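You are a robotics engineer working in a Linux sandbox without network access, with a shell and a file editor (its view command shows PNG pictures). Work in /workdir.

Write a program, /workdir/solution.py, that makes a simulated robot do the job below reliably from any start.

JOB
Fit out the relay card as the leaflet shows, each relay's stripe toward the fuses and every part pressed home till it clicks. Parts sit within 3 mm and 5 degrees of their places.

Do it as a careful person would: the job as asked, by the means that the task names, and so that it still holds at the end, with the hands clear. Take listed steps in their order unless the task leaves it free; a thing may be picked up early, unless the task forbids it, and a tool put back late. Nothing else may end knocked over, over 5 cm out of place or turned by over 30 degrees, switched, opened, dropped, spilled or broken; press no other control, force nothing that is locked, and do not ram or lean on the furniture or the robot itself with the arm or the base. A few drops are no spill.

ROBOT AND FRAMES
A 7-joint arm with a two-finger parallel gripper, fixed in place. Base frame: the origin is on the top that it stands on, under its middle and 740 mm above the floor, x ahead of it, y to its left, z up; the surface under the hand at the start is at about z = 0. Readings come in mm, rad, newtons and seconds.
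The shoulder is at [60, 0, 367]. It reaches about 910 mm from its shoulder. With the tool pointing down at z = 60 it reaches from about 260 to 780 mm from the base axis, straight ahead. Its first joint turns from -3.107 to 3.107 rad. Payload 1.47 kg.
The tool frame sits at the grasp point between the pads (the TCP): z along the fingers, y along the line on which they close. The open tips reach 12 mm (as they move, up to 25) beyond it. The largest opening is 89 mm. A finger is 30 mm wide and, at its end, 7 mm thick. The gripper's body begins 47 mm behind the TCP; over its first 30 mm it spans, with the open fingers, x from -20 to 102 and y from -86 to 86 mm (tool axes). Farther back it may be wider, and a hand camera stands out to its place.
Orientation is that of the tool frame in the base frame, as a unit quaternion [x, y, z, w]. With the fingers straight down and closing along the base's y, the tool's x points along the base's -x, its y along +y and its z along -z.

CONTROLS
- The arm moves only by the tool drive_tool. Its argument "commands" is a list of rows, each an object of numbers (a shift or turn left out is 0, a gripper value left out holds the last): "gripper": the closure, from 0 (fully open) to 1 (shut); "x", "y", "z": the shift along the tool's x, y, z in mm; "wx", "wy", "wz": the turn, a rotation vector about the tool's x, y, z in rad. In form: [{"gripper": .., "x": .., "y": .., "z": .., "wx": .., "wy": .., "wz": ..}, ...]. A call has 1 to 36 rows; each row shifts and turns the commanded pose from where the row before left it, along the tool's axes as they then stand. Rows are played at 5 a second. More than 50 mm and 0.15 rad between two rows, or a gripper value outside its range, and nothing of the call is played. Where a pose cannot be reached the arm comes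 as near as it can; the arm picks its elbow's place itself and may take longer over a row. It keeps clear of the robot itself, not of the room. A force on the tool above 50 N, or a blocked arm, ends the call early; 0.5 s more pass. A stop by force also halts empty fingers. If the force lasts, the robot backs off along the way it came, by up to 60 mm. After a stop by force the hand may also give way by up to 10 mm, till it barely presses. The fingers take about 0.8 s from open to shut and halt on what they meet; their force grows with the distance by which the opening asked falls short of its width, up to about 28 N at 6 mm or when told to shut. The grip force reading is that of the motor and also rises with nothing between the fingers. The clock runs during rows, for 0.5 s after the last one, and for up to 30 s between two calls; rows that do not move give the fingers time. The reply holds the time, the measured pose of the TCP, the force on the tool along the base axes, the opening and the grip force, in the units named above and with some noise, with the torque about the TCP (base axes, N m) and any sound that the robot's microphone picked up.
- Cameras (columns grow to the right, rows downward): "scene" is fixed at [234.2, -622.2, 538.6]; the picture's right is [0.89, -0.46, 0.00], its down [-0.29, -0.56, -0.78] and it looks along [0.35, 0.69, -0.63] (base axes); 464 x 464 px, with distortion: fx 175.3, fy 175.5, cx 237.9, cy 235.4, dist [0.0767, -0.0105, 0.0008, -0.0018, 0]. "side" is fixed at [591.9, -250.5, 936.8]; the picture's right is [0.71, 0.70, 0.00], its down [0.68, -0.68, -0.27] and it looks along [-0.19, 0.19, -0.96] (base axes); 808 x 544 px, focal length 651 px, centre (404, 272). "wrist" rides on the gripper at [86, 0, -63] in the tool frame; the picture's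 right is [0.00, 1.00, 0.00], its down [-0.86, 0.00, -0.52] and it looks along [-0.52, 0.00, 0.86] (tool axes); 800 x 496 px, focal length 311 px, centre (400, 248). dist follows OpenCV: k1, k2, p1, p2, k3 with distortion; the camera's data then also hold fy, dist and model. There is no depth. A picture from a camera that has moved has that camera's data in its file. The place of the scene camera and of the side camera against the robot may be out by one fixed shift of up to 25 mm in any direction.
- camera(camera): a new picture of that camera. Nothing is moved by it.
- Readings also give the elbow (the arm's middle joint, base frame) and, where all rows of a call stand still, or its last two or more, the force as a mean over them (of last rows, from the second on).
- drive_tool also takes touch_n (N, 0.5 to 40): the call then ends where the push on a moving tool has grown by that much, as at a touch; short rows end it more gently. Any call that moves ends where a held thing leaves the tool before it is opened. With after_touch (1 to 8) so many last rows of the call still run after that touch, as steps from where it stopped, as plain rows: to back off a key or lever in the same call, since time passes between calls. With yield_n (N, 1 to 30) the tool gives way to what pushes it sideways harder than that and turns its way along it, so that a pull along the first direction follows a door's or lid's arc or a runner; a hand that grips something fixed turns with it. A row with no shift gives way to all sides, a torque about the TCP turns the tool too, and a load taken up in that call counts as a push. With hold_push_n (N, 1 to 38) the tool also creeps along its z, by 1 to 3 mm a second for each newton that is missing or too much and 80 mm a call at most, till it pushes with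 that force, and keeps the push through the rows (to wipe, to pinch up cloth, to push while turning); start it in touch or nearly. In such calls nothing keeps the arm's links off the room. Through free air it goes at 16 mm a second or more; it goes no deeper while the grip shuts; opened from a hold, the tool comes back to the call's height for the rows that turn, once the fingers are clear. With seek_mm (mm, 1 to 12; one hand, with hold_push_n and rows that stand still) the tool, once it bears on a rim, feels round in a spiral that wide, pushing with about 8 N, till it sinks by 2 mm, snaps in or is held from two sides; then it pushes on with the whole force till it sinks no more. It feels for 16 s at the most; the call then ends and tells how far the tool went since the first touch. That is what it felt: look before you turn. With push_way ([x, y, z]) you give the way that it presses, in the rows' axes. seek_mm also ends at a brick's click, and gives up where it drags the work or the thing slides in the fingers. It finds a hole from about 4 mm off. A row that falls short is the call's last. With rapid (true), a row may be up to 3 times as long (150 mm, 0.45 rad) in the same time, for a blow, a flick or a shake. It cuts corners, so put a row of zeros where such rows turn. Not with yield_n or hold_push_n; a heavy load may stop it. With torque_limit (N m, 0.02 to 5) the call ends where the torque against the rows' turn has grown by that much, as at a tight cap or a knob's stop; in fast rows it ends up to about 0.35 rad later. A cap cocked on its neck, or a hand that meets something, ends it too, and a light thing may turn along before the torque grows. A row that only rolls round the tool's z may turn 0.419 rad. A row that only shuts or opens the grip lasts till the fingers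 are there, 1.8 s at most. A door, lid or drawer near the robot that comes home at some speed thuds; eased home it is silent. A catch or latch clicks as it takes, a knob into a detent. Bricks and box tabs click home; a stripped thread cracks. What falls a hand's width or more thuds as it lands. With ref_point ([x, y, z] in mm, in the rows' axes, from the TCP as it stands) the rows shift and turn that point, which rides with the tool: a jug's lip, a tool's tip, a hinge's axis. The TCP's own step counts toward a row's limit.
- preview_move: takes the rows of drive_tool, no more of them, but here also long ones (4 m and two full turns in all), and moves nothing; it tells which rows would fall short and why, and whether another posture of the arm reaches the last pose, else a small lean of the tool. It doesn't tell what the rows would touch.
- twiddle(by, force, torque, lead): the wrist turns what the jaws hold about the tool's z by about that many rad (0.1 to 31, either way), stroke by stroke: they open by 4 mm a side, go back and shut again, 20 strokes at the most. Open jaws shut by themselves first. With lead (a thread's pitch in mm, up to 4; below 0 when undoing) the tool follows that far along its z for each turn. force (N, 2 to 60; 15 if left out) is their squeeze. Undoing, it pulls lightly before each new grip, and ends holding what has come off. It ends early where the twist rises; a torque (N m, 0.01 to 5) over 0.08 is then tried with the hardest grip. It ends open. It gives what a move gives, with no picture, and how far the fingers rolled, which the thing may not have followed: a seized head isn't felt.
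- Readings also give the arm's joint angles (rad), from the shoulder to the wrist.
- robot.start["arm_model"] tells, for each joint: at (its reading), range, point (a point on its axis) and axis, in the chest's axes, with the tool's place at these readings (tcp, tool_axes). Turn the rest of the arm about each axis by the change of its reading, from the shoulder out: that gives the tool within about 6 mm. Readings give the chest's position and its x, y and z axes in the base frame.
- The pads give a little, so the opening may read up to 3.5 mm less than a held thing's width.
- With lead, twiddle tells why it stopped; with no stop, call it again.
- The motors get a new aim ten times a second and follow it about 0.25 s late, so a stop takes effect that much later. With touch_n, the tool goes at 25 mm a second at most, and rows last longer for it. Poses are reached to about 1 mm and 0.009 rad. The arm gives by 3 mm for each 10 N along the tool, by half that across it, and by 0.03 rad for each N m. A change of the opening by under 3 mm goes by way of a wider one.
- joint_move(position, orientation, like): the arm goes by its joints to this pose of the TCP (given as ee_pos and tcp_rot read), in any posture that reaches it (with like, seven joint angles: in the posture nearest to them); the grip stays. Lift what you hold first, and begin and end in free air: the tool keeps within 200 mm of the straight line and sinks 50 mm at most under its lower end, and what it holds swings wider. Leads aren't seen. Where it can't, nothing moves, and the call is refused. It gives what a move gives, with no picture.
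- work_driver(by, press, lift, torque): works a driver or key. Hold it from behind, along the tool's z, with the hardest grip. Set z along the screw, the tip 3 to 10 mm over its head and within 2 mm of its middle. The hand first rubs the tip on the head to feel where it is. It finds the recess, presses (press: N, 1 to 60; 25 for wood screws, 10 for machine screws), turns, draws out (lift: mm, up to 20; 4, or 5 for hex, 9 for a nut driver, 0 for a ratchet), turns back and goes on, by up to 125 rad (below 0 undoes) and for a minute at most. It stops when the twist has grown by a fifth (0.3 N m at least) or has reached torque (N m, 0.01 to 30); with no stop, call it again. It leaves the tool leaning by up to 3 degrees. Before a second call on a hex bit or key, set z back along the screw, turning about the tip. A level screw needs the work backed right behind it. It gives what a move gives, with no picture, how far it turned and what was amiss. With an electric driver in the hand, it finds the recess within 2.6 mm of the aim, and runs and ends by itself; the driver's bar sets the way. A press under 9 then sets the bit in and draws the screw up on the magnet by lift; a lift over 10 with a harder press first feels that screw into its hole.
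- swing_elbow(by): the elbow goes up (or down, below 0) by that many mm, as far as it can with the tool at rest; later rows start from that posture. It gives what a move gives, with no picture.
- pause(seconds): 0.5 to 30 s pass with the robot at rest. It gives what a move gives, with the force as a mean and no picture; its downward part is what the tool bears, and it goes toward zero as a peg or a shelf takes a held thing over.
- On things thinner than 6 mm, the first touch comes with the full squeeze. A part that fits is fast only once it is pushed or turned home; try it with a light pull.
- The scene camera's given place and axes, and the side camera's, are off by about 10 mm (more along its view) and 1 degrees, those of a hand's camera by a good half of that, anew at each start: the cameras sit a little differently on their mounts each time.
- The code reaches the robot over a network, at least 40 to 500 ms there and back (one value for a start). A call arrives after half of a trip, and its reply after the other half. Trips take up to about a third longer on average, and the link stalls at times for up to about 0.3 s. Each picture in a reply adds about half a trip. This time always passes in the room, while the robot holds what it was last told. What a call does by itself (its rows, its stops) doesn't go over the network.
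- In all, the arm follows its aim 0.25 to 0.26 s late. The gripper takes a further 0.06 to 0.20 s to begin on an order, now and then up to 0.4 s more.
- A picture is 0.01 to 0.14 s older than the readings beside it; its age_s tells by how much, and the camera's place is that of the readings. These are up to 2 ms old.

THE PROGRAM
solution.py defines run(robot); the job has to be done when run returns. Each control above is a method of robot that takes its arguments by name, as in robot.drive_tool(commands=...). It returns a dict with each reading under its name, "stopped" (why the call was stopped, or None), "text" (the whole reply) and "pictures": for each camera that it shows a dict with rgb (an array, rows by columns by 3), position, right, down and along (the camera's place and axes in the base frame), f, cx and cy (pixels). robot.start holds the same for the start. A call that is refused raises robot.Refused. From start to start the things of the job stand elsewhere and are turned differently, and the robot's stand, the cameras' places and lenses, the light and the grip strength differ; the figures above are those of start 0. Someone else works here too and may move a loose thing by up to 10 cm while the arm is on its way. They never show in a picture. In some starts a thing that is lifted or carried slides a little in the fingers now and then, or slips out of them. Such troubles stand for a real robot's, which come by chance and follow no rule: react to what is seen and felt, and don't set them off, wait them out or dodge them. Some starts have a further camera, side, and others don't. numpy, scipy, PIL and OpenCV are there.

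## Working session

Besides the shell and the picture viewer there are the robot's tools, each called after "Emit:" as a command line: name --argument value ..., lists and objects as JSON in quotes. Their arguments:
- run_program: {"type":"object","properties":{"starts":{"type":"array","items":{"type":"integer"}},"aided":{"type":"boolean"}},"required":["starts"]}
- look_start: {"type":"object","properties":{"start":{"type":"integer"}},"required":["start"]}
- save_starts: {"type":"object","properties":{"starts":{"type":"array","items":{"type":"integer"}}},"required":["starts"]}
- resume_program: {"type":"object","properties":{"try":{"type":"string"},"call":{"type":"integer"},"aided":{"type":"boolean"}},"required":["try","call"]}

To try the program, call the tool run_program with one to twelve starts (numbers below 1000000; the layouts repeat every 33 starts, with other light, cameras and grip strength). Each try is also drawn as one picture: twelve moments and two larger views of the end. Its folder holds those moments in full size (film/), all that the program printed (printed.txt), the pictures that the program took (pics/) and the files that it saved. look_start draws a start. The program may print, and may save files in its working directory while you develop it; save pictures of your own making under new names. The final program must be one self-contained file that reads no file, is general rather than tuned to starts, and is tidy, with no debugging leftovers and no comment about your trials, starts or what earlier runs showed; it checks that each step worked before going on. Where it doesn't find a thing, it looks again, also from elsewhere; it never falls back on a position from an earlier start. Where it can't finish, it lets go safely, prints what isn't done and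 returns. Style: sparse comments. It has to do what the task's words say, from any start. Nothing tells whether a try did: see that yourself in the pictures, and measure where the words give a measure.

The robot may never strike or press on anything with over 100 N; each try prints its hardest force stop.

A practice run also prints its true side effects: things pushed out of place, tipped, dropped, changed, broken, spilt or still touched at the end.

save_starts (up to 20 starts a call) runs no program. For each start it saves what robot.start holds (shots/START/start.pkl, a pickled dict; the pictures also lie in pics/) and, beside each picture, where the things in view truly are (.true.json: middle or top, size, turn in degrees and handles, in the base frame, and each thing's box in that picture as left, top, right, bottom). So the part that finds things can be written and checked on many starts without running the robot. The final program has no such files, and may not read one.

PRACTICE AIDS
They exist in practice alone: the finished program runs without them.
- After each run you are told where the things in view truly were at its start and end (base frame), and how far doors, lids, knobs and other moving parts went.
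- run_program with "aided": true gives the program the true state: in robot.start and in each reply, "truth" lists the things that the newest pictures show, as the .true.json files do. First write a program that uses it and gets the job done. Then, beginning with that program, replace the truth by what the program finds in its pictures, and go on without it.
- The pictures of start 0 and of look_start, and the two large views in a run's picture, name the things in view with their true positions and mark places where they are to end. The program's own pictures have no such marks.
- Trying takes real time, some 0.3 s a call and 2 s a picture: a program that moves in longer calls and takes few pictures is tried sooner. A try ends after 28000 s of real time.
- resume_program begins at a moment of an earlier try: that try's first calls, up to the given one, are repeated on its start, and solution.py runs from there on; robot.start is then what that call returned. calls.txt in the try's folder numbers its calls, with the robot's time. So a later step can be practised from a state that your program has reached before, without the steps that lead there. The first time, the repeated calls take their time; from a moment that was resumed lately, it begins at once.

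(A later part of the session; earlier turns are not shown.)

```bash
cd /workdir/dev && cat src/f_job.py; cat x_debug.py
```

```text
# ---------------------------------------------------------------- the job

class Lookout:
    """Keeps the scene up to date with the hand camera."""

    def __init__(self, robot, arm):
        self.robot, self.arm = robot, arm
        self.listed = self.mount = inv(arm.pose) @ View(robot.start['pictures']['wrist']).pose
        self.scene = self.white = None
        self.rng = np.random.default_rng(3)

    def snap(self):
        reply = self.robot.camera(camera='wrist')
        self.arm.listen(reply)
        view = View(reply['pictures']['wrist'], self.white)
        view.hand = frame((view.pose @ inv(self.listed))[:3, :3], self.arm.pose[:3, 3])
        view.pose, view.blinds = view.hand @ self.mount, [(view.hand, fingers(self.arm.gap))]
        return view

    def look(self, target, span, earlier=(), slant=.5, roll=0):
        """A view of the target from about this far and this slant, unlike the earlier ones."""
        tilt, side, heading, far = grid([.15, .4, .6, .85], (np.arange(12) + self.rng.random()) * np.pi / 6,
                                        (np.arange(8) + self.rng.random()) * np.pi / 4, [1, 1.35, 1.9]).T
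        along = -np.stack([np.sin(tilt) * np.cos(side), np.sin(tilt) * np.sin(side), np.cos(tilt)], 1)
        right = unit(np.cross(rot(heading[:, None] * Z)[:, :, 0], along))
        eyes = frame(np.stack([right, np.cross(along, right), along], -1), target - span * far[:, None] * along)
        hands, solids = eyes @ inv(self.mount), self.scene.solids() + [(frame(), [box(2000, 2000, (0, 48))])]
        cost = 4 * (tilt - slant) ** 2 + 1.5 * (1 + hands[:, 2, 2]) + 4 * (far - 1)
        for v in earlier:
            apart = norm(along - unit(target - v.eye))
            cost += 3 * np.exp(-(apart / .6) ** 2) + 6 * np.exp(-(apart / .3) ** 2)
            cost += roll * np.exp(-norm(rotvec(eyes @ inv(v.pose))) ** 2)
        cost += 8 * hidden(target - 25 * along, eyes[:, :3, 3], self.scene.things())
        cost[(lean(hands) > 1.15) | (clearance(hands, self.arm.boxes, solids, 20.) < 20)] = np.inf
        order = ranked(cost)
        for batch in np.split(order, range(160, len(order), 160)) if len(order) else ():
            q, effort = self.arm.kin.solve(hands[batch], solids)
            for k in ranked(cost[batch] + effort + (.05 if roll else .3) * norm(q - self.arm.q))[:3]:
                with contextlib.suppress(Unreachable):
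                    self.arm.travel(hands[batch[k]], q[k], solids)
                    return self.snap()
        raise Trouble('there is nowhere to look from')

    def looks(self, target, span, count, **how):
        if self.arm.gap < 80:
            self.arm.rise()
            self.arm.grip(OPEN)
        views = []
        for _ in range(count):
            views.append(self.look(target, span, views, **how))
        return views

    def glances(self):
        """Views in which the board may show: those of the start, then some from the raised hand."""
        yield View(self.robot.start['pictures']['scene'])
        if 'side' in self.robot.start['pictures']:
            yield View(self.robot.start['pictures']['side'])
        hands = flat(0, 0, 0, [0, -.7, .7, -1.4, 1.4]) @ frame(rot(np.pi * Y), (340, 0, 380)) @ flat(0, 0, 0, np.pi / 2)
        for hand, q, cost in zip(hands, *self.arm.kin.solve(hands, BASE)):
            if np.isfinite(cost):
                self.arm.travel(hand, q, BASE)
                yield self.snap()

    def orient(self):
        """Finds the board, then measures the card and, on it, how the hand camera sits."""
        for glance in self.glances():
            board, fit = find_board(glance)
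            if fit > .35:
                self.scene = Scene(self.arm.kin, board)
                overview, = self.looks(at(board, 20 * Z), 440, 1, slant=.15)
                board, fit = find_board(overview)
            if fit > .35:
                self.white, self.scene = overview.white, Scene(self.arm.kin, board, 15)
                views = self.looks(at(board, 30 * Z), 230, 5, roll=3)
                card, mount = calibrate(board, self.mount, views, BASE)
                if sorted(agreement(CARD, card, [v], BASE) for v in views)[1] > .42:
                    self.mount, self.scene = mount, Scene(self.arm.kin, card, 10)
                    return
        raise Trouble('the card is not to be found')

    def follow_card(self, views, *but, slack=3.):
        """Updates the card's place, as it may slide; tells whether the views agree with it."""
        scene, solids = self.scene, self.scene.things(*but, card=False)
        slack = slack, slack, 1e-3, 1e-5, 1e-5, slack / 100
        card = refine(CARD, scene.card, views, solids, (4, 3, 2, 1.5, 1.5), slack)
        found = agreement(CARD, card, views, solids) > .33
        if found:
            scene.move_card(card)
        return found

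    def seek_card(self):
        scene = self.scene
        views = self.looks(at(scene.card, 30 * Z), 300, 2)
        steps = grid(*[np.arange(-120, 121, 6)] * 2, [0], [0], [0], np.arange(-.6, .61, .05))
        tries = nudged(scene.card, steps)
        tries = tries[np.argsort(-rate(ROUGH_CARD, tries, views[:1], 4.))[:20]]
        scene.move_card(climb(tries, lambda T: rate(CARD, T, views, 1.5), [3, 3, 0, 0, 0, .03])[0][0])
        if not self.follow_card(views):
            raise Trouble('the card is not to be found')

    def survey(self, vary=True):
        """Looks over the whole work place for the leaflet and the loose parts."""
        scene, views = self.scene, []
        for x in -260, 0, 260:
            aside = vary * self.rng.normal(size=3) * [50, 60, 0]
            views += self.looks(at(scene.board, (x, 0, 15)) + aside, 370, 2, slant=.25)
        leaflet = find_leaflet(scene.board, views)
        if leaflet is not None:
            scene.leaflet = leaflet
        last = {p: p.pose for p in scene.loose() if p.pose is not None}
        for part, pose in last.items():
            if judge(part.kind, part.colour, pose[None], nearest(views, pose[:3, 3]), scene.solids(part))[0] < .5:
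                part.pose = None
        self.hunt(views, layers(scene.board, 560, 340), .45, 1)
        for part in last:
            if part.pose is None:
                part.pose = last[part]

    def hunt(self, views, places, least, fewest):
        """Gives each missing part the likeliest of the places, if the fewest views or more show it there."""
        scene = self.scene
        covers = scene.things(card=False)
        for colours in ['orange'], ['blue'], ['red'], ['yellow'], ['green'], ['white', 'grey']:
            missing, fits = [p for p in scene.loose() if p.pose is None and p.colour in colours], []
            if not missing:
                continue
            most = len(missing) + (1 if colours[0] in HUES else 4)
            spots = spot(colours[0], views, places, covers + [(scene.card, CARD.boxes[:2])], most)
            if any(p.tried or p.blanks for p in missing):
                on_card = spot(colours[0], views, places, covers, most + 3, alone=True)
                spots += [s for s in on_card if all(norm(s - t) > 10 for t in spots)]
            for place, part in itertools.product(spots, missing):
                if len(nearest(views, place)) >= fewest:
                    pose, score, _ = search(part.kind, part.colour, place, nearest(views, place), scene.solids(), 5)
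                    doubt = .1 * min(4, count_near(part.blanks + part.misses, pose))
                    if score - doubt / 2 > least:
                        fits.append((score - doubt, part, pose))
            for _, part, pose in sorted(fits, key=lambda fit: -fit[0]):
                others = [(p.pose, p.kind.boxes) for p in scene.parts if p.pose is not None]
                if part.pose is None and clearance(pose[None], part.kind.boxes[:1], others)[0] > -3:
                    part.pose = pose

    def identify(self, part, views):
        """Fits the part afresh around where it is thought to be, or gives that place up."""
        place, solids = part.pose[:3, 3], self.scene.solids(part)
        pose, score, second = search(part.kind, part.colour, place, views, solids, known=part.pose)
        if score - .15 * min(2, count_near(part.misses, pose)) > max(.55, .7 - .04 * len(part.blanks)):
            part.pose, part.sure = pose, score - second > .08
        else:
            part.pose = None
            part.blanks.append(place)

    def locate(self, part):
        """Measures the part and its neighbours from close by."""
        scene = self.scene
        for _ in range(7):
            if part.pose is None:
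                self.survey()
            on_card = at(scene.card, (self.rng.uniform(-80, 80), 0, 40))
            place = on_card if part.pose is None else part.pose[:3, 3]
            views = self.looks(place, 185, 3)
            if norm(place - scene.card[:3, 3]) < 130:
                self.follow_card(views, part)
            near = [p for p in scene.loose() if p.pose is not None and norm(p.pose[:3, 3] - place) < 90]
            for p in sorted(near, key=lambda p: p is not part):
                self.identify(p, views)
            found = part.pose is not None
            self.hunt(views, layers(frame(p=place * [1, 1, 0]), 160, 160), .62, 2)
            if found:
                return
        raise Trouble('it is not to be found')

    def confirm(self, part):
        """Whether one view from here shows the part where it is thought to be."""
        views, solids = [self.snap()], self.scene.solids(part)
        pose = refine(part.kind.shape, part.pose, views, solids, slack=(3, 3, .1, .01, .01, .2))
        return mismatch(pose, part.pose) < 3 and likeness(part.kind, part.colour, pose, views, solids) > .55

    def seated(self, part, views):
        """Whether the part sits right down in its socket, the right way round."""
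        scene, kind = self.scene, part.kind
        solids = nearby(scene.solids(part), (scene.card @ part.seat)[:3, 3])
        yaws = np.arange(4 if kind is RELAY else 1) * np.pi / 2
        tries = scene.card @ part.seat @ flat(0, 0, *grid([0, 2, 4, 7, 10], yaws).T)
        best = tries[rate(kind.shape, tries, views, 1.5, part.colour, solids).argmax()]
        part.pose = refine(kind.shape, best, views, solids)
        return scene.misfit(part) < 2.5 and likeness(kind, part.colour, part.pose, views, solids) > .55

    def inspect(self, parts):
        """Those of the parts that a close look doesn't show seated."""
        scene = self.scene
        views = self.looks(np.mean([(scene.card @ p.seat)[:3, 3] for p in parts], 0), 180 + 7 * len(parts), 3)
        if not self.follow_card(views):
            self.seek_card()
        return [p for p in parts if not self.seated(p, views)]


class Job:
    # Where to try for the socket: across the closing line of the fingers, where a part may slide, and along it.
    PECKS = [(0, 0), (0, 0), (1.8, 0), (-1.8, 0), (0, 1.5), (0, -1.5), (3.6, 0), (-3.6, 0),
             (1.5, 1.2), (-1.5, -1.2), (1.5, -1.2), (-1.5, 1.2), (5.2, 0), (-5.2, 0)]

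    def __init__(self, robot):
        self.arm = Arm(robot)
        self.eye = Lookout(robot, self.arm)
        self.held = self.grip = self.first_grip = self.width = None

    @property
    def scene(self):
        return self.eye.scene

    def hold(self, part, grip):
        self.held, self.grip, self.arm.load = part, grip, []
        if part:
            P = carry(grip, corners(part.kind.boxes))
            self.arm.load = [box(*zip(P.min(0), P.max(0)))]

    def pick(self, part, plan):
        arm, hand = self.arm, part.pose @ inv(plan.grip)
        part.tried.append(hand)
        arm.grip(plan.gap)
        arm.travel(shifted(hand, 50 * plan.way), plan.q, self.scene.solids())
        if (part.doubted is None or mismatch(part.doubted, part.pose) > 3) and not self.eye.confirm(part):
            part.doubted = part.pose
            part.tried.pop()
            raise Trouble('it is no longer where it was')
        try:
            self.approach(hand, plan.way)
            self.take(part, plan)
        except Trouble:
            if part.pose is not None:
                part.misses.append(part.pose[:3, 3])
            raise
        part.blanks, part.misses = [], []

    def approach(self, hand, way):
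        arm = self.arm
        for height, step in (26, 5), (4, 4), (0, 2):
            arm.trim()
            if arm.line(shifted(hand, height * way), step, still=1, touch_n=4):
                if norm((arm.pose - hand)[:3, 3]) > 3:
                    arm.line(shifted(arm.aim, 30 * way))
                    raise Trouble('something is in the way')
                arm.line(shifted(arm.aim, 1.2 * way))
                break

    def take(self, part, plan):
        """Shuts the fingers on the part and lifts it."""
        arm = self.arm
        grip = shifted(plan.grip, (inv(arm.pose) @ part.pose - plan.grip)[:3, 3] * [1, 0, 1])
        arm.grip(0)
        if not 5 < arm.gap < plan.width + 2.5:
            arm.grip(plan.gap)
            arm.line(shifted(arm.aim, 50 * plan.way))
            raise Trouble('the grip missed it')
        self.hold(part, grip)
        self.first_grip, self.width, part.pose = grip, plan.width, None
        if arm.line(shifted(arm.aim, 50 * plan.way), 5, touch_n=10) and arm.gap > 4:
            self.let_go(plan.gap)
            raise Trouble('it is caught on something')
        arm.check(None)

    def let_go(self, gap):
        """Takes the push off, opens the fingers and lifts them clear."""
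        arm, part = self.arm, self.held
        if norm(arm.force) > 4:
            arm.line(frame(arm.aim[:3, :3], arm.pose[:3, 3]), still=1)
        part.pose = arm.pose @ self.grip
        self.hold(None, None)
        arm.grip(gap)
        arm.line(shifted(arm.aim, 45 * unit(Z - arm.aim[2, 1] * arm.aim[:3, 1])), 10, still=1)

    def lower(self, hand):
        """Lowers the held part till it touches; tells whether it came about as far as expected."""
        arm = self.arm
        if not arm.line(shifted(hand, 4 * Z), 4, touch_n=3):
            arm.line(shifted(hand, -14 * Z), 1, touch_n=2.5)
        arm.check(None)
        return (arm.pose - hand)[2, 3] < 8

    def set_down(self):
        arm = self.arm
        for pose, q in itertools.islice(self.scene.places(self.held, self.grip, self.width), 3):
            with contextlib.suppress(Unreachable):
                arm.travel(shifted(pose @ inv(self.grip), 35 * Z), q, self.scene.solids())
                if self.lower(pose @ inv(self.grip)):
                    break
        else:
            self.lower(shifted(arm.aim, -Z * carry(arm.aim, corners(arm.boxes))[:, 2].min()))
        self.let_go(arm.gap + 12)

    def check_hold(self, slack):
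        """Looks how the part sits in the fingers and where the card is."""
        view, part, blinds = self.eye.snap(), self.held, fingers(self.arm.gap - 3)
        view.pose, view.blinds = self.eye.mount, [(frame(), blinds)]
        grip = in_hand(part.kind, part.colour, self.first_grip, view)
        if grip is None:
            raise Trouble('it sits badly in the fingers')
        self.hold(part, grip)
        view.pose, view.blinds = view.hand @ self.eye.mount, [(view.hand, blinds), (view.hand @ grip, part.kind.boxes)]
        return self.eye.follow_card([view], slack=slack)

    def insert(self, part):
        arm, scene, legs = self.arm, self.scene, part.kind.legs
        seat, q = scene.seating(part, self.grip, self.width)

        def hand(height):
            return shifted(scene.card @ seat @ inv(self.grip), height * Z)

        arm.travel(arm.raised(hand(0)), q, scene.solids())
        if not self.check_hold(3.):
            self.eye.seek_card()
            arm.travel(arm.raised(hand(0)), scene.seating(part, self.grip, self.width)[1], scene.solids())
        for across, along in self.PECKS:
            if np.isinf(scene.tightness(hand(0)[None], self.width, self.width + 9, scene.things(), .5)[0]):
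                raise Trouble('it has slid too far in the fingers')
            arm.must(hand(legs + 14), 15, still=1)
            self.check_hold(.5)
            closing = unit(arm.aim[:3, 1] * [1, 1, 0])
            aside = along * closing + across * np.cross(closing, Z)
            arm.settle(shifted(hand(legs + 3), aside), touch_n=12)
            arm.clicked = False
            arm.line(shifted(hand(-2), aside), 1.2, touch_n=9)
            arm.check(None)
            # Legs that enter meet the catch about 5 mm short of home; legs beside the socket meet nothing.
            short = (arm.pose - hand(0))[2, 3]
            entered = short < legs / 2 + 3 and (short > 2.8 or not aside.any())
            if (arm.clicked or entered) and self.drive_home(hand(0)[2, 3], legs):
                part.clicked = arm.clicked
                return self.let_go(self.width + 9)
            arm.must(shifted(hand(legs + 3), aside), still=1)
        raise Trouble('it will not go in')

    def drive_home(self, level, legs):
        """Pushes till it clicks; tells whether the part has at least got well into its socket."""
        arm = self.arm
        start, tool, home = arm.pose[2, 3], arm.aim[:3, 2], shifted(arm.aim, Z * (level - arm.aim[2, 3]))
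        give = .15 * tool * -tool[2] - .3 * Z
        for force in 19, 27:
            if not arm.clicked:
                arm.line(shifted(home, force * give), 1, touch_n=max(3, force - arm.force[2]))
        return arm.clicked or arm.pose[2, 3] < max(start - 2, level + legs - 4.5)

    def press(self, part):
        """Pushes a part that stands in its socket home with the shut fingers."""
        arm, scene = self.arm, self.scene
        heading, tilt = grid(np.arange(8) * np.pi / 4, [0, -.3, .3]).T
        hands = scene.card @ part.seat @ flat(0, 0, part.kind.half[2], heading) @ fingertip(tilt)
        q, effort = arm.kin.solve(hands, scene.solids())
        for k in ranked(effort + 10 * np.abs(tilt) + scene.tightness(hands, 0, 0, scene.things(part), 2))[:1]:
            arm.grip(0)
            arm.travel(shifted(hands[k], 25 * Z), q[k], scene.solids())
            arm.settle(shifted(hands[k], 14 * Z), touch_n=8)
            arm.clicked = False
            arm.line(shifted(hands[k], -16 * Z), 1.2, touch_n=32)
            arm.line(shifted(hands[k], 30 * Z), 15)
            part.clicked |= arm.clicked
            part.presses += 1

    def stage(self, part, plan):
        self.pick(part, plan)
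        part.moves += 1
        self.set_down()

    def shove(self, part):
        arm = self.arm
        hand, way, q = self.scene.stroke(part)
        part.tried.append(hand)
        part.misses.append(part.pose[:3, 3])
        arm.grip(0)
        arm.travel(shifted(hand, 50 * Z), q, self.scene.solids())
        self.approach(hand, Z)
        arm.line(shifted(arm.aim, 24 * way), 3, touch_n=6)
        part.pose = shifted(part.pose, way * max(0, (arm.pose - hand)[:3, 3] @ way - 6))
        arm.line(shifted(arm.aim, -3 * way))
        arm.rise()

    def make_room(self, part):
        """Moves a neighbour that keeps the fingers from the part, or else pushes the part itself aside."""
        scene = self.scene
        apart = {p: norm((p.pose - part.pose)[:3, 3]) for p in scene.loose() if p is not part and p.pose is not None}
        for other in sorted((p for p in apart if apart[p] < 60 and len(p.misses) < 2), key=apart.get):
            plan = scene.plan(other, False) or scene.plan(other, False, rough=True)
            if plan:
                return self.stage(other, plan)
        self.shove(part)

    def attempt(self, part):
        """One round of looking and acting; tells whether the part is now home."""
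        scene = self.scene
        self.eye.locate(part)
        if scene.plugged(part) or part.clicked and norm((part.pose - scene.card @ part.seat)[:3, 3]) < 9:
            self.press(part)
            return not self.eye.inspect([part]) and (part.clicked or part.presses > 1)
        direct = plan = scene.plan(part, True) if part.sure or part.kind is not RELAY else None
        if direct is None or direct.cost > 7.5 + 2 * part.moves:
            plan = scene.plan(part, False) or direct or scene.plan(part, False, rough=True)
        if plan is None or count_near(part.misses, part.pose) % 3 == 2:
            self.make_room(part)
        elif plan is not direct:
            self.stage(part, plan)
        else:
            self.pick(part, plan)
            self.insert(part)
            if part.clicked:
                part.pose = scene.card @ part.seat
                return self.eye.confirm(part) or not self.eye.inspect([part])
        return False

    def recover(self):
        """Puts down what is in the hand, or notes where it may have fallen."""
        arm = self.arm
        if self.held:
            arm.grip(0)
        if self.held and arm.gap < 4:
            place = (arm.pose @ self.grip)[:3, 3] * [1, 1, 0] + 20 * Z
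            self.held.pose = frame(p=place + 22 * Z * (distance(place, [(self.scene.card, CARD.boxes)]) < 5))
            self.hold(None, None)
        arm.rise()
        if self.held:
            self.set_down()

    def fit(self, part):
        for n in range(9):
            try:
                self.recover()
                if n % 4 == 3:
                    self.eye.survey()
                if self.attempt(part):
                    part.home, part.pose = True, self.scene.card @ part.seat
                    return True
            except Trouble as why:
                print(f'{part.name}: {why}')
        self.recover()
        return False

    def work(self):
        self.eye.orient()
        self.eye.survey(vary=False)
        for _ in range(3):
            for part in self.scene.loose():
                if not self.fit(part):
                    break
            fitted = [p for p in self.scene.parts if p.home]
            for part in self.eye.inspect(fitted) if fitted else ():
                part.home = not self.eye.inspect([part])
            if not self.scene.loose():
                return


def run(robot):
    job = Job(robot)
    try:
        job.work()
    except Trouble as why:
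        print(f'Stopped: {why}.')
    with contextlib.suppress(Trouble):
        job.recover()
    left = [p.name for p in job.scene.parts if not p.home] if job.scene else [step[0] for step in STEPS]
    print('Not fitted: ' + ', '.join(left) if left else 'All parts are fitted.')


import pickle, time, traceback, resource
LOG, TXT, DEPTH, T0 = [], open('trace.txt', 'w', buffering=1), [0], time.time()
np.set_printoptions(precision=1, suppress=True, linewidth=250)
def note(*a): print(' ' * DEPTH[0], *a, file=TXT)
def brief(x):
    if isinstance(x, Part): return x.name
    if isinstance(x, Plan): return 'Plan c%.1f w%d g%d tilt%.0f at%s way%s' % (x.cost, x.width, x.gap, np.degrees(lean(x.grip)), x.grip[:3, 3], x.way)
    if isinstance(x, np.ndarray) and x.shape == (4, 4): return 'T%s r%s' % (x[:3, 3], np.degrees(rotvec(x)))
    if isinstance(x, View): return 'V%d' % x.n
    if isinstance(x, Kind): return ''
    if isinstance(x, (list, tuple)): return '[' + ' '.join(brief(y) for y in x) + ']' if len(x) < 7 and not (len(x) and isinstance(x[0], tuple)) else '..'
    if isinstance(x, np.ndarray) and x.ndim > 2: return '..'
    if isinstance(x, (float, np.floating)): return '%.2f' % x
    return str(x)[:40] if not isinstance(x, (Job, Lookout, Scene, Arm)) else ''
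def pack(x):
    if isinstance(x, Part): return ('part', x.name)
    if isinstance(x, View): return ('view', x.n)
    if isinstance(x, (list, tuple)): return [pack(y) for y in x]
    if isinstance(x, np.ndarray) and x.size > 99: return None
    return x if isinstance(x, (np.ndarray, float, int, str, bool, np.generic)) else None
JOB = []
def state():
    s = JOB[0].scene if JOB else None
    return s and dict(card=s.card, board=s.board, leaflet=s.leaflet, parts={p.name: (p.pose, p.home) for p in s.parts}, mount=JOB[0].eye.mount, white=JOB[0].eye.white)
def trace(owner, name, enter=True):
    f = owner[name] if isinstance(owner, dict) else getattr(owner, name)
    def g(*a, **k):
        t = time.time(); head = name + ' ' + ' '.join(brief(x) for x in a)
        rec = dict(f=name, args=pack(a), state=state()); LOG.append(rec)
        if enter: note(head)
        DEPTH[0] += 1
        try:
            r = f(*a, **k)
        except Exception as e:
            note('!!', name, repr(e)); raise
        finally:
            DEPTH[0] -= 1
        rec['out'] = pack(r)
        if r is not None or not enter: note('=' + name if enter else head, '->', brief(r), '%.0fs' % (time.time() - t))
        return r
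    owner.__setitem__(name, g) if isinstance(owner, dict) else setattr(owner, name, g)
for n in 'pick let_go set_down insert drive_home press attempt make_room shove'.split(): trace(Job, n)
for n in 'orient survey hunt locate inspect seek_card'.split(): trace(Lookout, n)
for n in 'follow_card confirm seated'.split(): trace(Lookout, n, False)
for n in 'plan misfit'.split(): trace(Scene, n, False)
for n in 'in_hand search find_board find_leaflet'.split(): trace(globals(), n, False)
def peek(name, callers):
    f = globals()[name]
    def g(*a):
        r = f(*a)
        if sys._getframe(1).f_code.co_name in callers: note(name, '%.2f' % r)
        return r
    globals()[name] = g
peek('agreement', ('follow_card', '<genexpr>')); peek('likeness', ('confirm', 'seated'))
import sys
_snap, VIEWS = Lookout.snap, []
def snap(self):
    v = _snap(self); v.n = len(VIEWS); VIEWS.append(dict(hand=v.hand, gap=self.arm.gap, picture=LAST[0], call=N[0])); note('snap V%d call %d' % (v.n, N[0])); return v
Lookout.snap = snap
View.n = -1
LAST, N = [None], [0]
class Spy:
    def __init__(s, r): s.r, s.start, s.Refused = r, r.start, r.Refused
    def __getattr__(s, name):
        def f(**k):
            if time.time() - T0 > 4300: raise RuntimeError('DEV TIME CAP')
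            try: r = getattr(s.r, name)(**k)
            except s.Refused as e: note('REFUSED', name, e, np.round(JOB[0].arm.q, 2).tolist(), np.round(k.get('like', []), 2).tolist()); raise
            N[0] += 1
            if name == 'camera':
                LAST[0] = dict(r['pictures']['wrist']); LAST[0]['rgb'] = None; LAST[0]['truth'] = r.get('truth')
                if r.get('heard'): note('HEARD', r['heard'])
            else:
                LOG.append(dict(f=name, args=k, out={a: b for a, b in r.items() if a not in ('text', 'truth', 'pictures')}, n=N[0]))
                if r['stopped'] or r.get('heard') or r['ee_pos'][2] < 90 or 'touch_n' in k:
                    note('#%d' % N[0], name[:5], 'n%d' % len(k.get('commands', [])), k.get('touch_n', ''), np.array(r['ee_pos']), 'F', np.array(r['contact_force']), 'g', r['finger_gap'], r['grasp_force'], (r['stopped'] or '').replace('stopped in row ', '@').replace('the force on the tool changed by as much as was asked', 'touch').split(';')[0][:60], r.get('heard') or '')
            return r
        return f
_run, _init = run, Job.__init__
def init(self, robot): _init(self, robot); JOB.append(self)
Job.__init__ = init
def run(robot):
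    try:
        _run(Spy(robot))
    except Exception:
        traceback.print_exc(file=TXT); print(traceback.format_exc()[-700:])
    finally:
        pickle.dump(dict(log=LOG, views=VIEWS, start=robot.start, end=state()), open('log.pkl', 'wb'))
        print('calls', N[0], 'views', len(VIEWS), 'real %.0f cpu %.0f' % (time.time() - T0, time.process_time()), 'MB', resource.getrusage(0).ru_maxrss // 1024)
```

```bash
cd /workdir/dev && cat src/d_see.py; cat lint.py build.sh; awk 'length>120{print FILENAME": "FNR": "length}' src/*.py
```

```text
# ---------------------------------------------------------------- seeing

# Hue, its tolerance and the least saturation of the coloured parts.
HUES = {'orange': (23, 11, .55), 'blue': (224, 13, .42), 'red': (358, 13, .25), 'yellow': (48, 9, .45),
        'green': (134, 20, .28)}


def sample(image, uv, how=cv2.INTER_LINEAR):
    """The image at the pixel positions; zero outside it."""
    n = uv[..., 0].size
    spots = np.zeros((2, n // 512 + 1, 512), np.float32)
    spots.reshape(2, -1)[:, :n] = np.moveaxis(uv, -1, 0).reshape(2, n).clip(-9, 9999)
    values = cv2.remap(image, *spots, how).reshape((-1,) + image.shape[2:])
    return values[:n].reshape(uv.shape[:-1] + image.shape[2:])


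def permille(image):
    return (1000 * image).astype(np.int16)


def blur(image, sigma):
    return cv2.GaussianBlur(image.astype(np.float32), (0, 0), sigma)


def whiteness(rgb):
    """The colour cast, from the brighter and paler pixels."""
    px = rgb[::4, ::4].reshape(-1, 3) + 1.
    px = px[(px.min(1) >= np.percentile(px.min(1), 60)) & (px.max(1) <= max(250, np.percentile(px.max(1), 80)))]
    return np.median(px / px.mean(1, keepdims=True), 0)


class View:
    """A picture with its camera, and the hand's pose and opening if the camera rides on it."""

    def __init__(self, picture, white=None):
        self.white = whiteness(picture['rgb']) if white is None else white
        self.rgb = blur(picture['rgb'] / self.white, .6)
        axes = Rot.from_matrix(np.array([picture['right'], picture['down'], picture['along']]).T).as_matrix()
        self.pose = frame(axes, picture['position'])
        self.f = np.array([picture['f'], picture.get('fy', picture['f'])])
        self.centre = np.array([picture['cx'], picture['cy']]) - .5
        self.bend = picture.get('dist', (0, 0))[:2]
        self.hand, self.blinds, self.edges, self.painted = None, [], {}, {}

    @property
    def eye(self):
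        return self.pose[:3, 3]

    def project(self, P):
        Q = carry(inv(self.pose), P)
        u = Q[..., :2] / np.maximum(Q[..., 2:], 1e-3)
        if any(self.bend):
            r = np.minimum((u * u).sum(-1, keepdims=True), 4)
            u = u * (1 + self.bend[0] * r + self.bend[1] * r * r)
        return u * self.f + self.centre

    def shows(self, P, solids=(), border=5):
        uv = self.project(P)
        inside = ((uv > border) & (uv < np.array(self.rgb.shape[1::-1]) - 1 - border)).all(-1)
        return inside & ~hidden(P, self.eye, self.blinds + list(solids))

    def free(self, solids):
        """A mask of the pixels in which neither the fingers nor the solids hide the table."""
        h, w = self.rgb.shape[:2]
        uv = grid(np.arange(2, h, 5), np.arange(2, w, 5))[:, ::-1]
        rays = np.c_[(uv - self.centre) / self.f, np.ones(len(uv))] @ self.pose[:3, :3].T
        ground = self.eye + rays * (10 - self.eye[2]) / np.minimum(rays[:, 2:], -.05)
        free = ~hidden(ground, self.eye, self.blinds + solids).reshape(len(range(2, h, 5)), -1)
        return cv2.erode(cv2.resize(free.astype(np.float32), (w, h)), np.ones((5, 5)))

    def lines(self, sigma):
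        """Thin edges as vectors of twice their direction, spread out by sigma; in thousandths."""
        if not self.edges:
            tone = np.sqrt(self.rgb + 4)
            gx, gy = (cv2.Sobel(tone, cv2.CV_32F, *d, scale=1 / 8) for d in ((1, 0), (0, 1)))
            cos, sin = sum(cv2.split(gx * gx - gy * gy)), 2 * sum(cv2.split(gx * gy))
            size, way = np.sqrt(np.hypot(cos, sin)), np.arctan2(sin, cos) / 2
            thin = cv2.Canny(permille(size * np.cos(way)), permille(size * np.sin(way)), 60, 110, L2gradient=True) > 0
            scale = thin * np.minimum(size / .35, 1) / (size * size + 1e-9)
            self.edges[0] = permille(np.dstack([cos * scale, sin * scale]))
        if sigma not in self.edges:
            self.edges[sigma] = (blur(self.edges[0], sigma) * 2.5 * sigma).astype(np.int16)
        return self.edges[sigma]

    def paints(self, colour):
        """How far each pixel looks like the part's body, a dark mark or metal, from -1000 to 1000."""
        tone = HUES.get(colour)
        if tone not in self.painted:
            hue, rich, value = self.tones
            pale = np.minimum((.17 - rich) * 14, self.odd * 1.3 - .3)
            if tone:
                middle, wide, least = tone
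                body = np.minimum(3 - 3 * np.abs((hue - middle + 180) % 360 - 180) / wide, (rich - least) * 10)
            else:
                body = np.minimum(pale, (value - 35) / 15)
            around = cv2.dilate(blur(value, 1.5), np.ones((9, 9)))
            dark = np.minimum((.6 - value / (around + 1)) * 6, (110 - value) / 20)
            brass = np.minimum(3 - np.abs(hue - 42) / 5, (rich - .45) * 8)
            self.painted = {tone: permille(np.dstack([body, dark, np.maximum(brass, pale)]).clip(-1, 1))}
        return self.painted[tone]

    @property
    def tones(self):
        """Hue, saturation and brightness."""
        hue, full, value = cv2.split(cv2.cvtColor(self.rgb, cv2.COLOR_RGB2HSV))
        return hue, full * value / (value + 8), value

    def odd(self):
        """How far each pixel differs from its surroundings, from 0 to 1."""
        small = np.clip(self.rgb[::4, ::4], 0, 255).astype(np.uint8)
        ground = cv2.resize(cv2.medianBlur(small, 27), self.rgb.shape[1::-1]).astype(np.float32)
        return np.minimum(np.sqrt(sum(cv2.split(np.log((self.rgb + 10) / (ground + 10)) ** 2))) / .3, 1)


def rate(shape, poses, views, sigma, colour=None, solids=None):
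    """How well each pose explains the views' edges and colours; about 1 for each when it does fully."""
    total, own, batch = np.zeros(len(poses)), [(frame(), shape.boxes)], 20000 // len(shape.edge)
    if len(poses) > batch:
        return np.concatenate([rate(shape, poses[i:i + batch], views, sigma, colour, solids)
                               for i in range(0, len(poses), batch)])
    for v in views:
        eye = at(inv(poses), v.eye)
        P, shown = shape.outline(eye)
        if solids is not None:
            shown &= ~hidden(P, eye[:, None], own) & v.shows(carry(poses, P), solids)
        uv = v.project(carry(poses, P))
        x, y = np.moveaxis(v.project(carry(poses, P + shape.along)) - uv, -1, 0)
        cos, sin = np.moveaxis(sample(v.lines(sigma), uv), -1, 0) / 1000
        square = x * x + y * y + 1e-12
        match, weight = (cos * (y * y - x * x) - 2 * sin * x * y) / square, shown * np.sqrt(square) * shape.length
        total += (weight * np.minimum(match, 1)).sum(1) / (weight.sum(1) + 20)
        if colour:
            weight, P = shape.area * np.maximum(0, facing(shape.skin, shape.normal, eye)), carry(poses, shape.skin)
            if solids is not None:
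                weight *= ~hidden(shape.skin, eye[:, None], own) & v.shows(P, solids)
            match = sample(v.paints(colour), v.project(P))[:, np.arange(len(shape.paint)), shape.paint] / 1000
            total += (weight * match) @ np.where(shape.paint == DARK, 3, 1) / (shape.area.sum() / 4)
    return total / max(len(views), 1)


def climb(poses, score, spread, rounds=8, tries=16, shrink=.78):
    """Improves each pose by random steps; returns the poses, best first, with their scores."""
    rng, n = np.random.default_rng(1), len(poses)
    for i in range(rounds):
        steps = rng.normal(size=(n, tries, 6)) * spread * shrink ** i * (rng.random((n, tries, 6)) < .6)
        steps[:, 0] = 0
        trial = nudged(poses[:, None], steps)
        scores = score(trial.reshape(-1, 4, 4)).reshape(n, tries)
        poses = trial[np.arange(n), scores.argmax(1)]
    order = np.argsort(-scores.max(1))
    return poses[order], scores.max(1)[order]


def measure(shape, T, view, radius, shown):
    """Finds the shape's edges in the view, to a fraction of a pixel.

    Returns the edge points, the gradient of their miss in space, the miss in pixels and a weight.
    """
    P, front = shape.outline(at(inv(T), view.eye))
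    P, along = carry(T, P)[shown & front], shape.along[shown & front] @ T[:3, :3].T
    uv = view.project(P)
    way = unit(view.project(P + along) - uv)
    normal, s = way[:, ::-1] * [-1, 1], np.arange(-radius - 1, radius + 1.01, .5)
    across = uv[:, None] + normal[:, None] * s[:, None]
    profile = sum(sample(view.rgb, across + k * way[:, None], cv2.INTER_CUBIC) for k in (-1.3, 0, 1.3)) / 3
    slope, s = norm(profile[:, 2:] - profile[:, :-2]), s[2:-2]
    a, b, c = slope[:, :-2], slope[:, 1:-1], slope[:, 2:]
    merit = ((b >= a) & (b > c) & (b > 3)) * np.minimum(b, 35) * np.exp(-(s / radius) ** 2)
    best = np.arange(len(P)), merit.argmax(1)
    miss = (s + .25 * (a - c) / np.minimum(a - 2 * b + c, -1e-6))[best]
    depth = (P - view.eye) @ view.pose[:3, 2]
    pull = np.c_[normal * view.f, -(normal * (uv - view.centre)).sum(1)] @ view.pose[:3, :3].T / depth[:, None]
    return P, pull, miss, (merit[best] > 0) * np.minimum(b[best] / 15, 1)


def in_sight(shape, T, view, solids):
    return view.shows(carry(T, shape.edge), list(solids) + [(T, shape.boxes)])


def refine(shape, T, views, solids=(), radii=(4, 3, 2, 2, 1.5, 1.5), slack=(9, 9, 9, .3, .3, .3), axes=EYE):
    """Fits the pose to the edges; slack is how far it may well be from T, along and about the axes."""
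    shown, first = [in_sight(shape, T, v, solids) for v in views], T
    turn = np.kron(np.eye(2), axes)
    prior = turn @ np.diag(np.array(slack, float) ** -2) @ turn.T
    for radius in radii:
        found = [measure(shape, T, v, radius, s) for v, s in zip(views, shown)]
        P, pull, miss, weight = map(np.concatenate, zip(*found))
        J = np.c_[pull, np.cross(P - T[:3, 3], pull)]
        gone, step = np.r_[(T - first)[:3, 3], rotvec(T @ inv(first))], np.zeros(6)
        for _ in range(4):
            A = J.T * weight / (1 + ((miss - J @ step) * 4 / radius) ** 2)
            step = np.linalg.solve(A @ J + prior, A @ miss - prior @ gone)
        T = nudged(T, step)
    return T


def agreement(shape, T, views, solids):
    """The share of the shape's edges in sight that the views show just where they should be."""
    found = [measure(shape, T, v, 2, in_sight(shape, T, v, solids))[2:] for v in views]
    miss, weight = map(np.concatenate, zip(*found))
    return np.exp(-2 * miss ** 2) @ weight / (len(miss) + 10 * len(views))


def likeness(kind, colour, T, views, solids):
    """How much the views look like the part in this pose: about 1 if it is there, under 0.7 if it isn't."""
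    return agreement(kind.shape, T, views, solids) + rate(kind.shape, T[None], views, 1., colour, solids)[0] / 3


def search(kind, colour, guess, views, solids, spread=3., known=None):
    """The pose of a part near the guessed place, its likeness, and that of the best different pose."""
    rng, n = np.random.default_rng(2), 1500
    rests = rot([0 * Z, X * np.pi / 2, Y * np.pi / 2])[rng.integers(3, size=n)]
    tilts = rng.normal(size=(n, 3)) * [1, 1, 0] * rng.choice([0, 0, .2, .6], (n, 1))
    tries = frame(rot(tilts) @ rot(rng.random((n, 1)) * np.pi * Z) @ rests, guess + rng.normal(size=(n, 3)) * spread)
    grain = min(3., round(3 * views[0].f[0] / norm(views[0].eye - guess)) / 2 + .5)
    tries = tries[np.argsort(-rate(kind.rough, tries, views, grain, colour))[:20]]
    tries = climb(tries, lambda T: rate(kind.rough, T, views, grain, colour), [2.5] * 3 + [.2] * 3, 6, 12)[0]
    tries = climb(tries[:8], lambda T: rate(kind.rough, T, views, 1.2, colour), [1] * 3 + [.08] * 3, 5, 12)[0]
    bodies = []
    for T in tries:
        if len(bodies) < 3 and all(mismatch(T @ kind.turns[:, None] @ kind.alike, B).min() > 4 for B in bodies):
            bodies.append(T)
    solids = nearby(solids, guess)
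    tries = np.concatenate([T @ kind.alike for T in bodies] + ([] if known is None else [known[None]]))
    tries = tries[np.argsort(-rate(kind.shape, tries, views, 1.5, colour, solids))[:5]]
    tries = np.array([refine(kind.shape, T, views, solids, (3, 2, 2, 1.5, 1.5)) for T in tries])
    scores = judge(kind, colour, tries, views, solids)
    best = tries[scores.argmax()]
    return best, scores.max(), scores[mismatch(tries[:, None] @ kind.turns, best).min(1) > 8].max(initial=0)


def judge(kind, colour, poses, views, solids):
    """The likeness of each pose, less a share if the part would hover or be sunk in something."""
    gap = clearance(poses, kind.boxes, solids)
    on_socket = poses[:, 2, 3] > 40
    gap = np.where(on_socket, np.maximum(gap, clearance(poses, kind.boxes[:1], solids, 0.)), gap)
    unlikely = np.maximum(0, np.maximum(-gap - 1.5, gap / 2 - 1)) / 15
    return [likeness(kind, colour, T, views, solids) for T in poses] - unlikely


def mismatch(A, B):
    """How far apart two poses of a part are, a turn counted at 15 mm from its middle."""
    return norm((A - B)[..., :3, 3]) + 15 * norm(rotvec(A @ inv(B)))


def nearest(views, place):
    return sorted((v for v in views if v.shows(place[None], BASE, 20)[0]), key=lambda v: norm(v.eye - place))[:3]


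def nearby(solids, place, within=70):
    """Those boxes of the solids that come near the place."""
    kept = [(T, [b for b in boxes if distance(place, [(T, [b])]) < within]) for T, boxes in solids]
    return [s for s in kept if s[1]]


def sight(card, view, solids):
    """The card's pose as one view has it, sought widely around the given one."""
    steps = grid(*[np.arange(-24, 25, 6)] * 2, np.arange(-36, 37, 12), [-.035, 0, .035])
    tries = nudged(card, np.c_[steps[:, :3] @ view.pose[:3, :3].T, steps[:, 3:] * Z])
    tries = tries[np.argsort(-rate(ROUGH_CARD, tries, [view], 3.))[:12]]
    tries = climb(tries, lambda T: rate(ROUGH_CARD, T, [view], 2.), [3, 3, 5, .02, .02, .02], 6)[0][:4]
    tries = np.array([refine(CARD, T, [view], solids) for T in tries])
    return tries[rate(CARD, tries, [view], 1.).argmax()]


def calibrate(card, mount, views, solids):
    """The card's pose and the camera's true mount, from views in which the hand is turned differently."""
    marks = corners(CARD.boxes[:3])
    seen = [carry(inv(v.pose) @ sight(card, v, solids), marks) for v in views]

    def apart(x):
        return np.ravel([carry(v.hand @ mount @ nudged(frame(), x[6:]), s) - carry(nudged(card, x[:6]), marks)
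                         for v, s in zip(views, seen)])

    x = np.zeros(12)
    for loss in 'soft_l1', 'cauchy':
        x = least_squares(apart, x, loss=loss, x_scale=[50, 50, 50, 1, 1, 1] * 2).x
    card, mount = flat(*nudged(card, x[:6])[:3, 3], rotvec(nudged(card, x[:6]))[2]), mount @ nudged(frame(), x[6:])
    damping = np.diag([1, 1, 1, 1e12, 1e12, 1] + [1] * 6) * .01
    for radius in 4, 3, 2, 2, 1.5, 1.5, 1.5:
        rows = []
        for v in views:
            v.pose = v.hand @ mount
            P, pull, miss, weight = measure(CARD, card, v, radius, in_sight(CARD, card, v, solids))
            R = v.pose[:3, :3]
            rows.append(np.c_[pull, np.cross(P - card[:3, 3], pull), -pull @ R, -np.cross(P - v.eye, pull) @ R, miss, weight])
        rows = np.vstack(rows)
        J, miss, weight, step = rows[:, :12], rows[:, 12], rows[:, 13], np.zeros(12)
        for _ in range(4):
            A = J.T * weight / (1 + ((miss - J @ step) * 4 / radius) ** 2)
            step = np.linalg.solve(A @ J + damping, A @ miss)
        card, mount = nudged(card, step[:6]), mount @ nudged(frame(), step[6:])
    for v in views:
        v.pose = v.hand @ mount
    return card, mount


def find_leaflet(card, views):
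    """The leaflet's pose, by its ruled lines and its four lower pictures, or None."""
    x, y = grid(np.arange(-100, 101, 4), np.arange(170, 240, 4)).T
    tries = card @ flat(x, y, 0, 0) @ SLOPE
    tries = tries[np.argsort(-rate(LEAFLET, tries, views, 3.))[:8]]
    best = climb(tries, lambda T: rate(LEAFLET, T, views, 1.5), [3, 3, 0, 0, 0, .02])[0][0]
    tries = best @ flat(np.arange(-200, 201, 100), 0, 0, 0)
    P, green, seen = carry(tries, grid(np.arange(-185, 186, 10), [0], [55, 65, 75, 85])), 0, .1
    for v in views:
        shown, (r, g, b) = v.shows(P, BASE), np.moveaxis(sample(v.rgb, v.project(P)), -1, 0)
        green, seen = green + shown * (g > 1.1 * np.maximum(r, b)), seen + shown
    shares = (green / seen).mean(1)
    return tries[shares.argmax()] if shares.max() > .3 else None


def layers(middle, x, y):
    """Places around a pose on the table, out to x and y, at the heights at which parts may lie."""
    xs, ys, zs = np.arange(-x, x + 1, 4), np.arange(-y, y + 1, 4), [6, 16, 28, 40, 52]
    return carry(middle, grid(zs, xs, ys)[:, [1, 2, 0]]).reshape(len(zs), len(xs), len(ys), 3)


def spot(colour, views, places, solids, most, alone=False):
    """The likeliest of the places [heights, rows, columns, 3] for a part of this colour, best first.

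    With alone, the colour counts only where it stands out from its surroundings.
    """
    votes, weights = 0, 1.
    for v in views:
        free = v.free(solids)
        like = np.maximum(v.paints(colour)[..., 0], 0) / np.float32(1000) * (v.odd if alone else 1)
        if colour not in HUES:
            lines = v.lines(0) * free[..., None] / 1000
            angular = np.minimum((blur(norm(lines), 4) - norm(blur(lines, 4))) / .14, 1)
            like = angular * (np.minimum(like * 2, 1) + np.clip((.17 - v.tones[1]) * 14, 0, 1)) / 2
        both = np.dstack([like * free, free])
        seen = np.array([blur(sample(both, v.project(layer)), 1.6 if colour in HUES else 2.4) for layer in places])
        votes, weights = votes + seen[..., 0], weights + seen[..., 1]
    votes, found = votes / weights, []
    while len(found) < most and votes.max() > .06:
        found.append(places[np.unravel_index(votes.argmax(), votes.shape)])
        votes[norm((places - found[-1])[..., :2]) < 26] = 0
    return found


def find_board(view):
    """Where the blue board with the card on it lies, roughly, and how well that fits (up to 1)."""
    cell, n = 6, 400
    ground = (grid(np.arange(n), np.arange(n), [n / 2 + 2]) - n / 2) * cell
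    r, g, b = np.log(view.rgb + 8).transpose(2, 0, 1)
    blue = np.where(b - g > .36, -1, np.clip(np.minimum((b - r - .17) * 10, (b - g + .02) * 20), -1, 1))
    blue = sample(blue.astype(np.float32), view.project(ground)).reshape(n, n)
    spots = (grid(np.arange(141), np.arange(141), [70]) - 70) * cell
    best = None, -1
    for yaw in np.radians(np.arange(0, 360, 3)):
        x, y, _ = (spots @ rot(yaw * Z)).T
        mask = np.where((abs(x) < 312) & (abs(y - 35) < 132), 1., -1. * (abs(x) < 350) * (abs(y - 35) < 170))
        mask[(abs(x) < 113) & (abs(y) < 68)] = -1.5
        fit = cv2.matchTemplate(blue, (mask / np.abs(mask).sum()).reshape(141, 141).astype(np.float32), cv2.TM_CCORR)
        i, j = np.unravel_index(fit.argmax(), fit.shape)
        if fit[i, j] > best[1]:
            best = flat((i + 70 - n / 2) * cell, (j + 70 - n / 2) * cell, 0, yaw), fit[i, j]
    return best


def in_hand(kind, colour, grip, view):
    """The grip as a view in the tool frame shows it, or None if the part isn't held like that at all."""
    steps = grid(np.arange(-7.5, 8, 1.5), [0], np.arange(-4.5, 15, 1.5), [0], np.arange(-.6, .61, .1), [0])
    tries, doubt = nudged(grip, steps), norm(steps[:, :3]) / 100 + .3 * norm(steps[:, 3:])
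    best = np.argsort(doubt - rate(kind.rough, tries, [view], 2.5, colour))[:80]
    best = best[np.argsort(doubt[best] - rate(kind.shape, tries[best], [view], 1.5, colour, []))[:6]]
    fits = [refine(kind.shape, grip, [view], [], (3, 2, 1.5), (.15, .2, .15, .005, .01, .005))]
    fits += [refine(kind.shape, T, [view], [], (3, 2, 2, 1.5, 1.5), (2, .2, 2, .005, .1, .005))
             for T in [grip, *tries[best]]]
    scores = np.array([agreement(kind.shape, T, [view], []) - mismatch(T, grip) / 120 for T in fits])
    scores[0] += .06
    return fits[scores.argmax()] if scores.max() > .25 else None
import ast,builtins,symtable,sys,re
src=open('/workdir/solution.py').read();top=symtable.symtable(src,'s','exec')
glob={s.get_name() for s in top.get_symbols() if s.is_assigned() or s.is_imported() or s.is_namespace()}
def walk(t):
    for s in t.get_symbols():
        if s.is_global() and s.is_referenced() and s.get_name() not in glob and not hasattr(builtins,s.get_name()): print('undefined',s.get_name(),t.get_name())
    for c in t.get_children(): walk(c)
walk(top)
tree=ast.parse(src);defs={n.name for n in ast.walk(tree) if isinstance(n,ast.FunctionDef)}|{n.attr for n in ast.walk(tree) if isinstance(n,ast.Attribute) and isinstance(n.ctx,ast.Store)}|glob|{t.id for n in ast.walk(tree) if isinstance(n,ast.ClassDef) for a in n.body if isinstance(a,ast.Assign) for t in a.targets if isinstance(t,ast.Name)}
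for n in ast.walk(tree):
    if isinstance(n,ast.Attribute):
        o=n.value;name=o.id if isinstance(o,ast.Name) else o.attr if isinstance(o,ast.Attribute) else ''
        if name in('self','arm','eye','scene','part','kin','job','kind','shape') and n.attr not in defs: print('attr?',name,n.attr,n.lineno)
for d in defs:
    if len(re.findall(r'\b'+d+r'\b',src))<2 and not d.startswith('__'): print('unused',d)
cd /workdir/dev; cat src/[a-f]_*.py $@ > ../solution.py; python3 -c "compile(open('/workdir/solution.py').read(),'s','exec')"; wc -l ../solution.py
src/b_things.py: 28: 121
src/d_see.py: 289: 126
src/e_plan.py: 187: 121
src/e_plan.py: 194: 122
```

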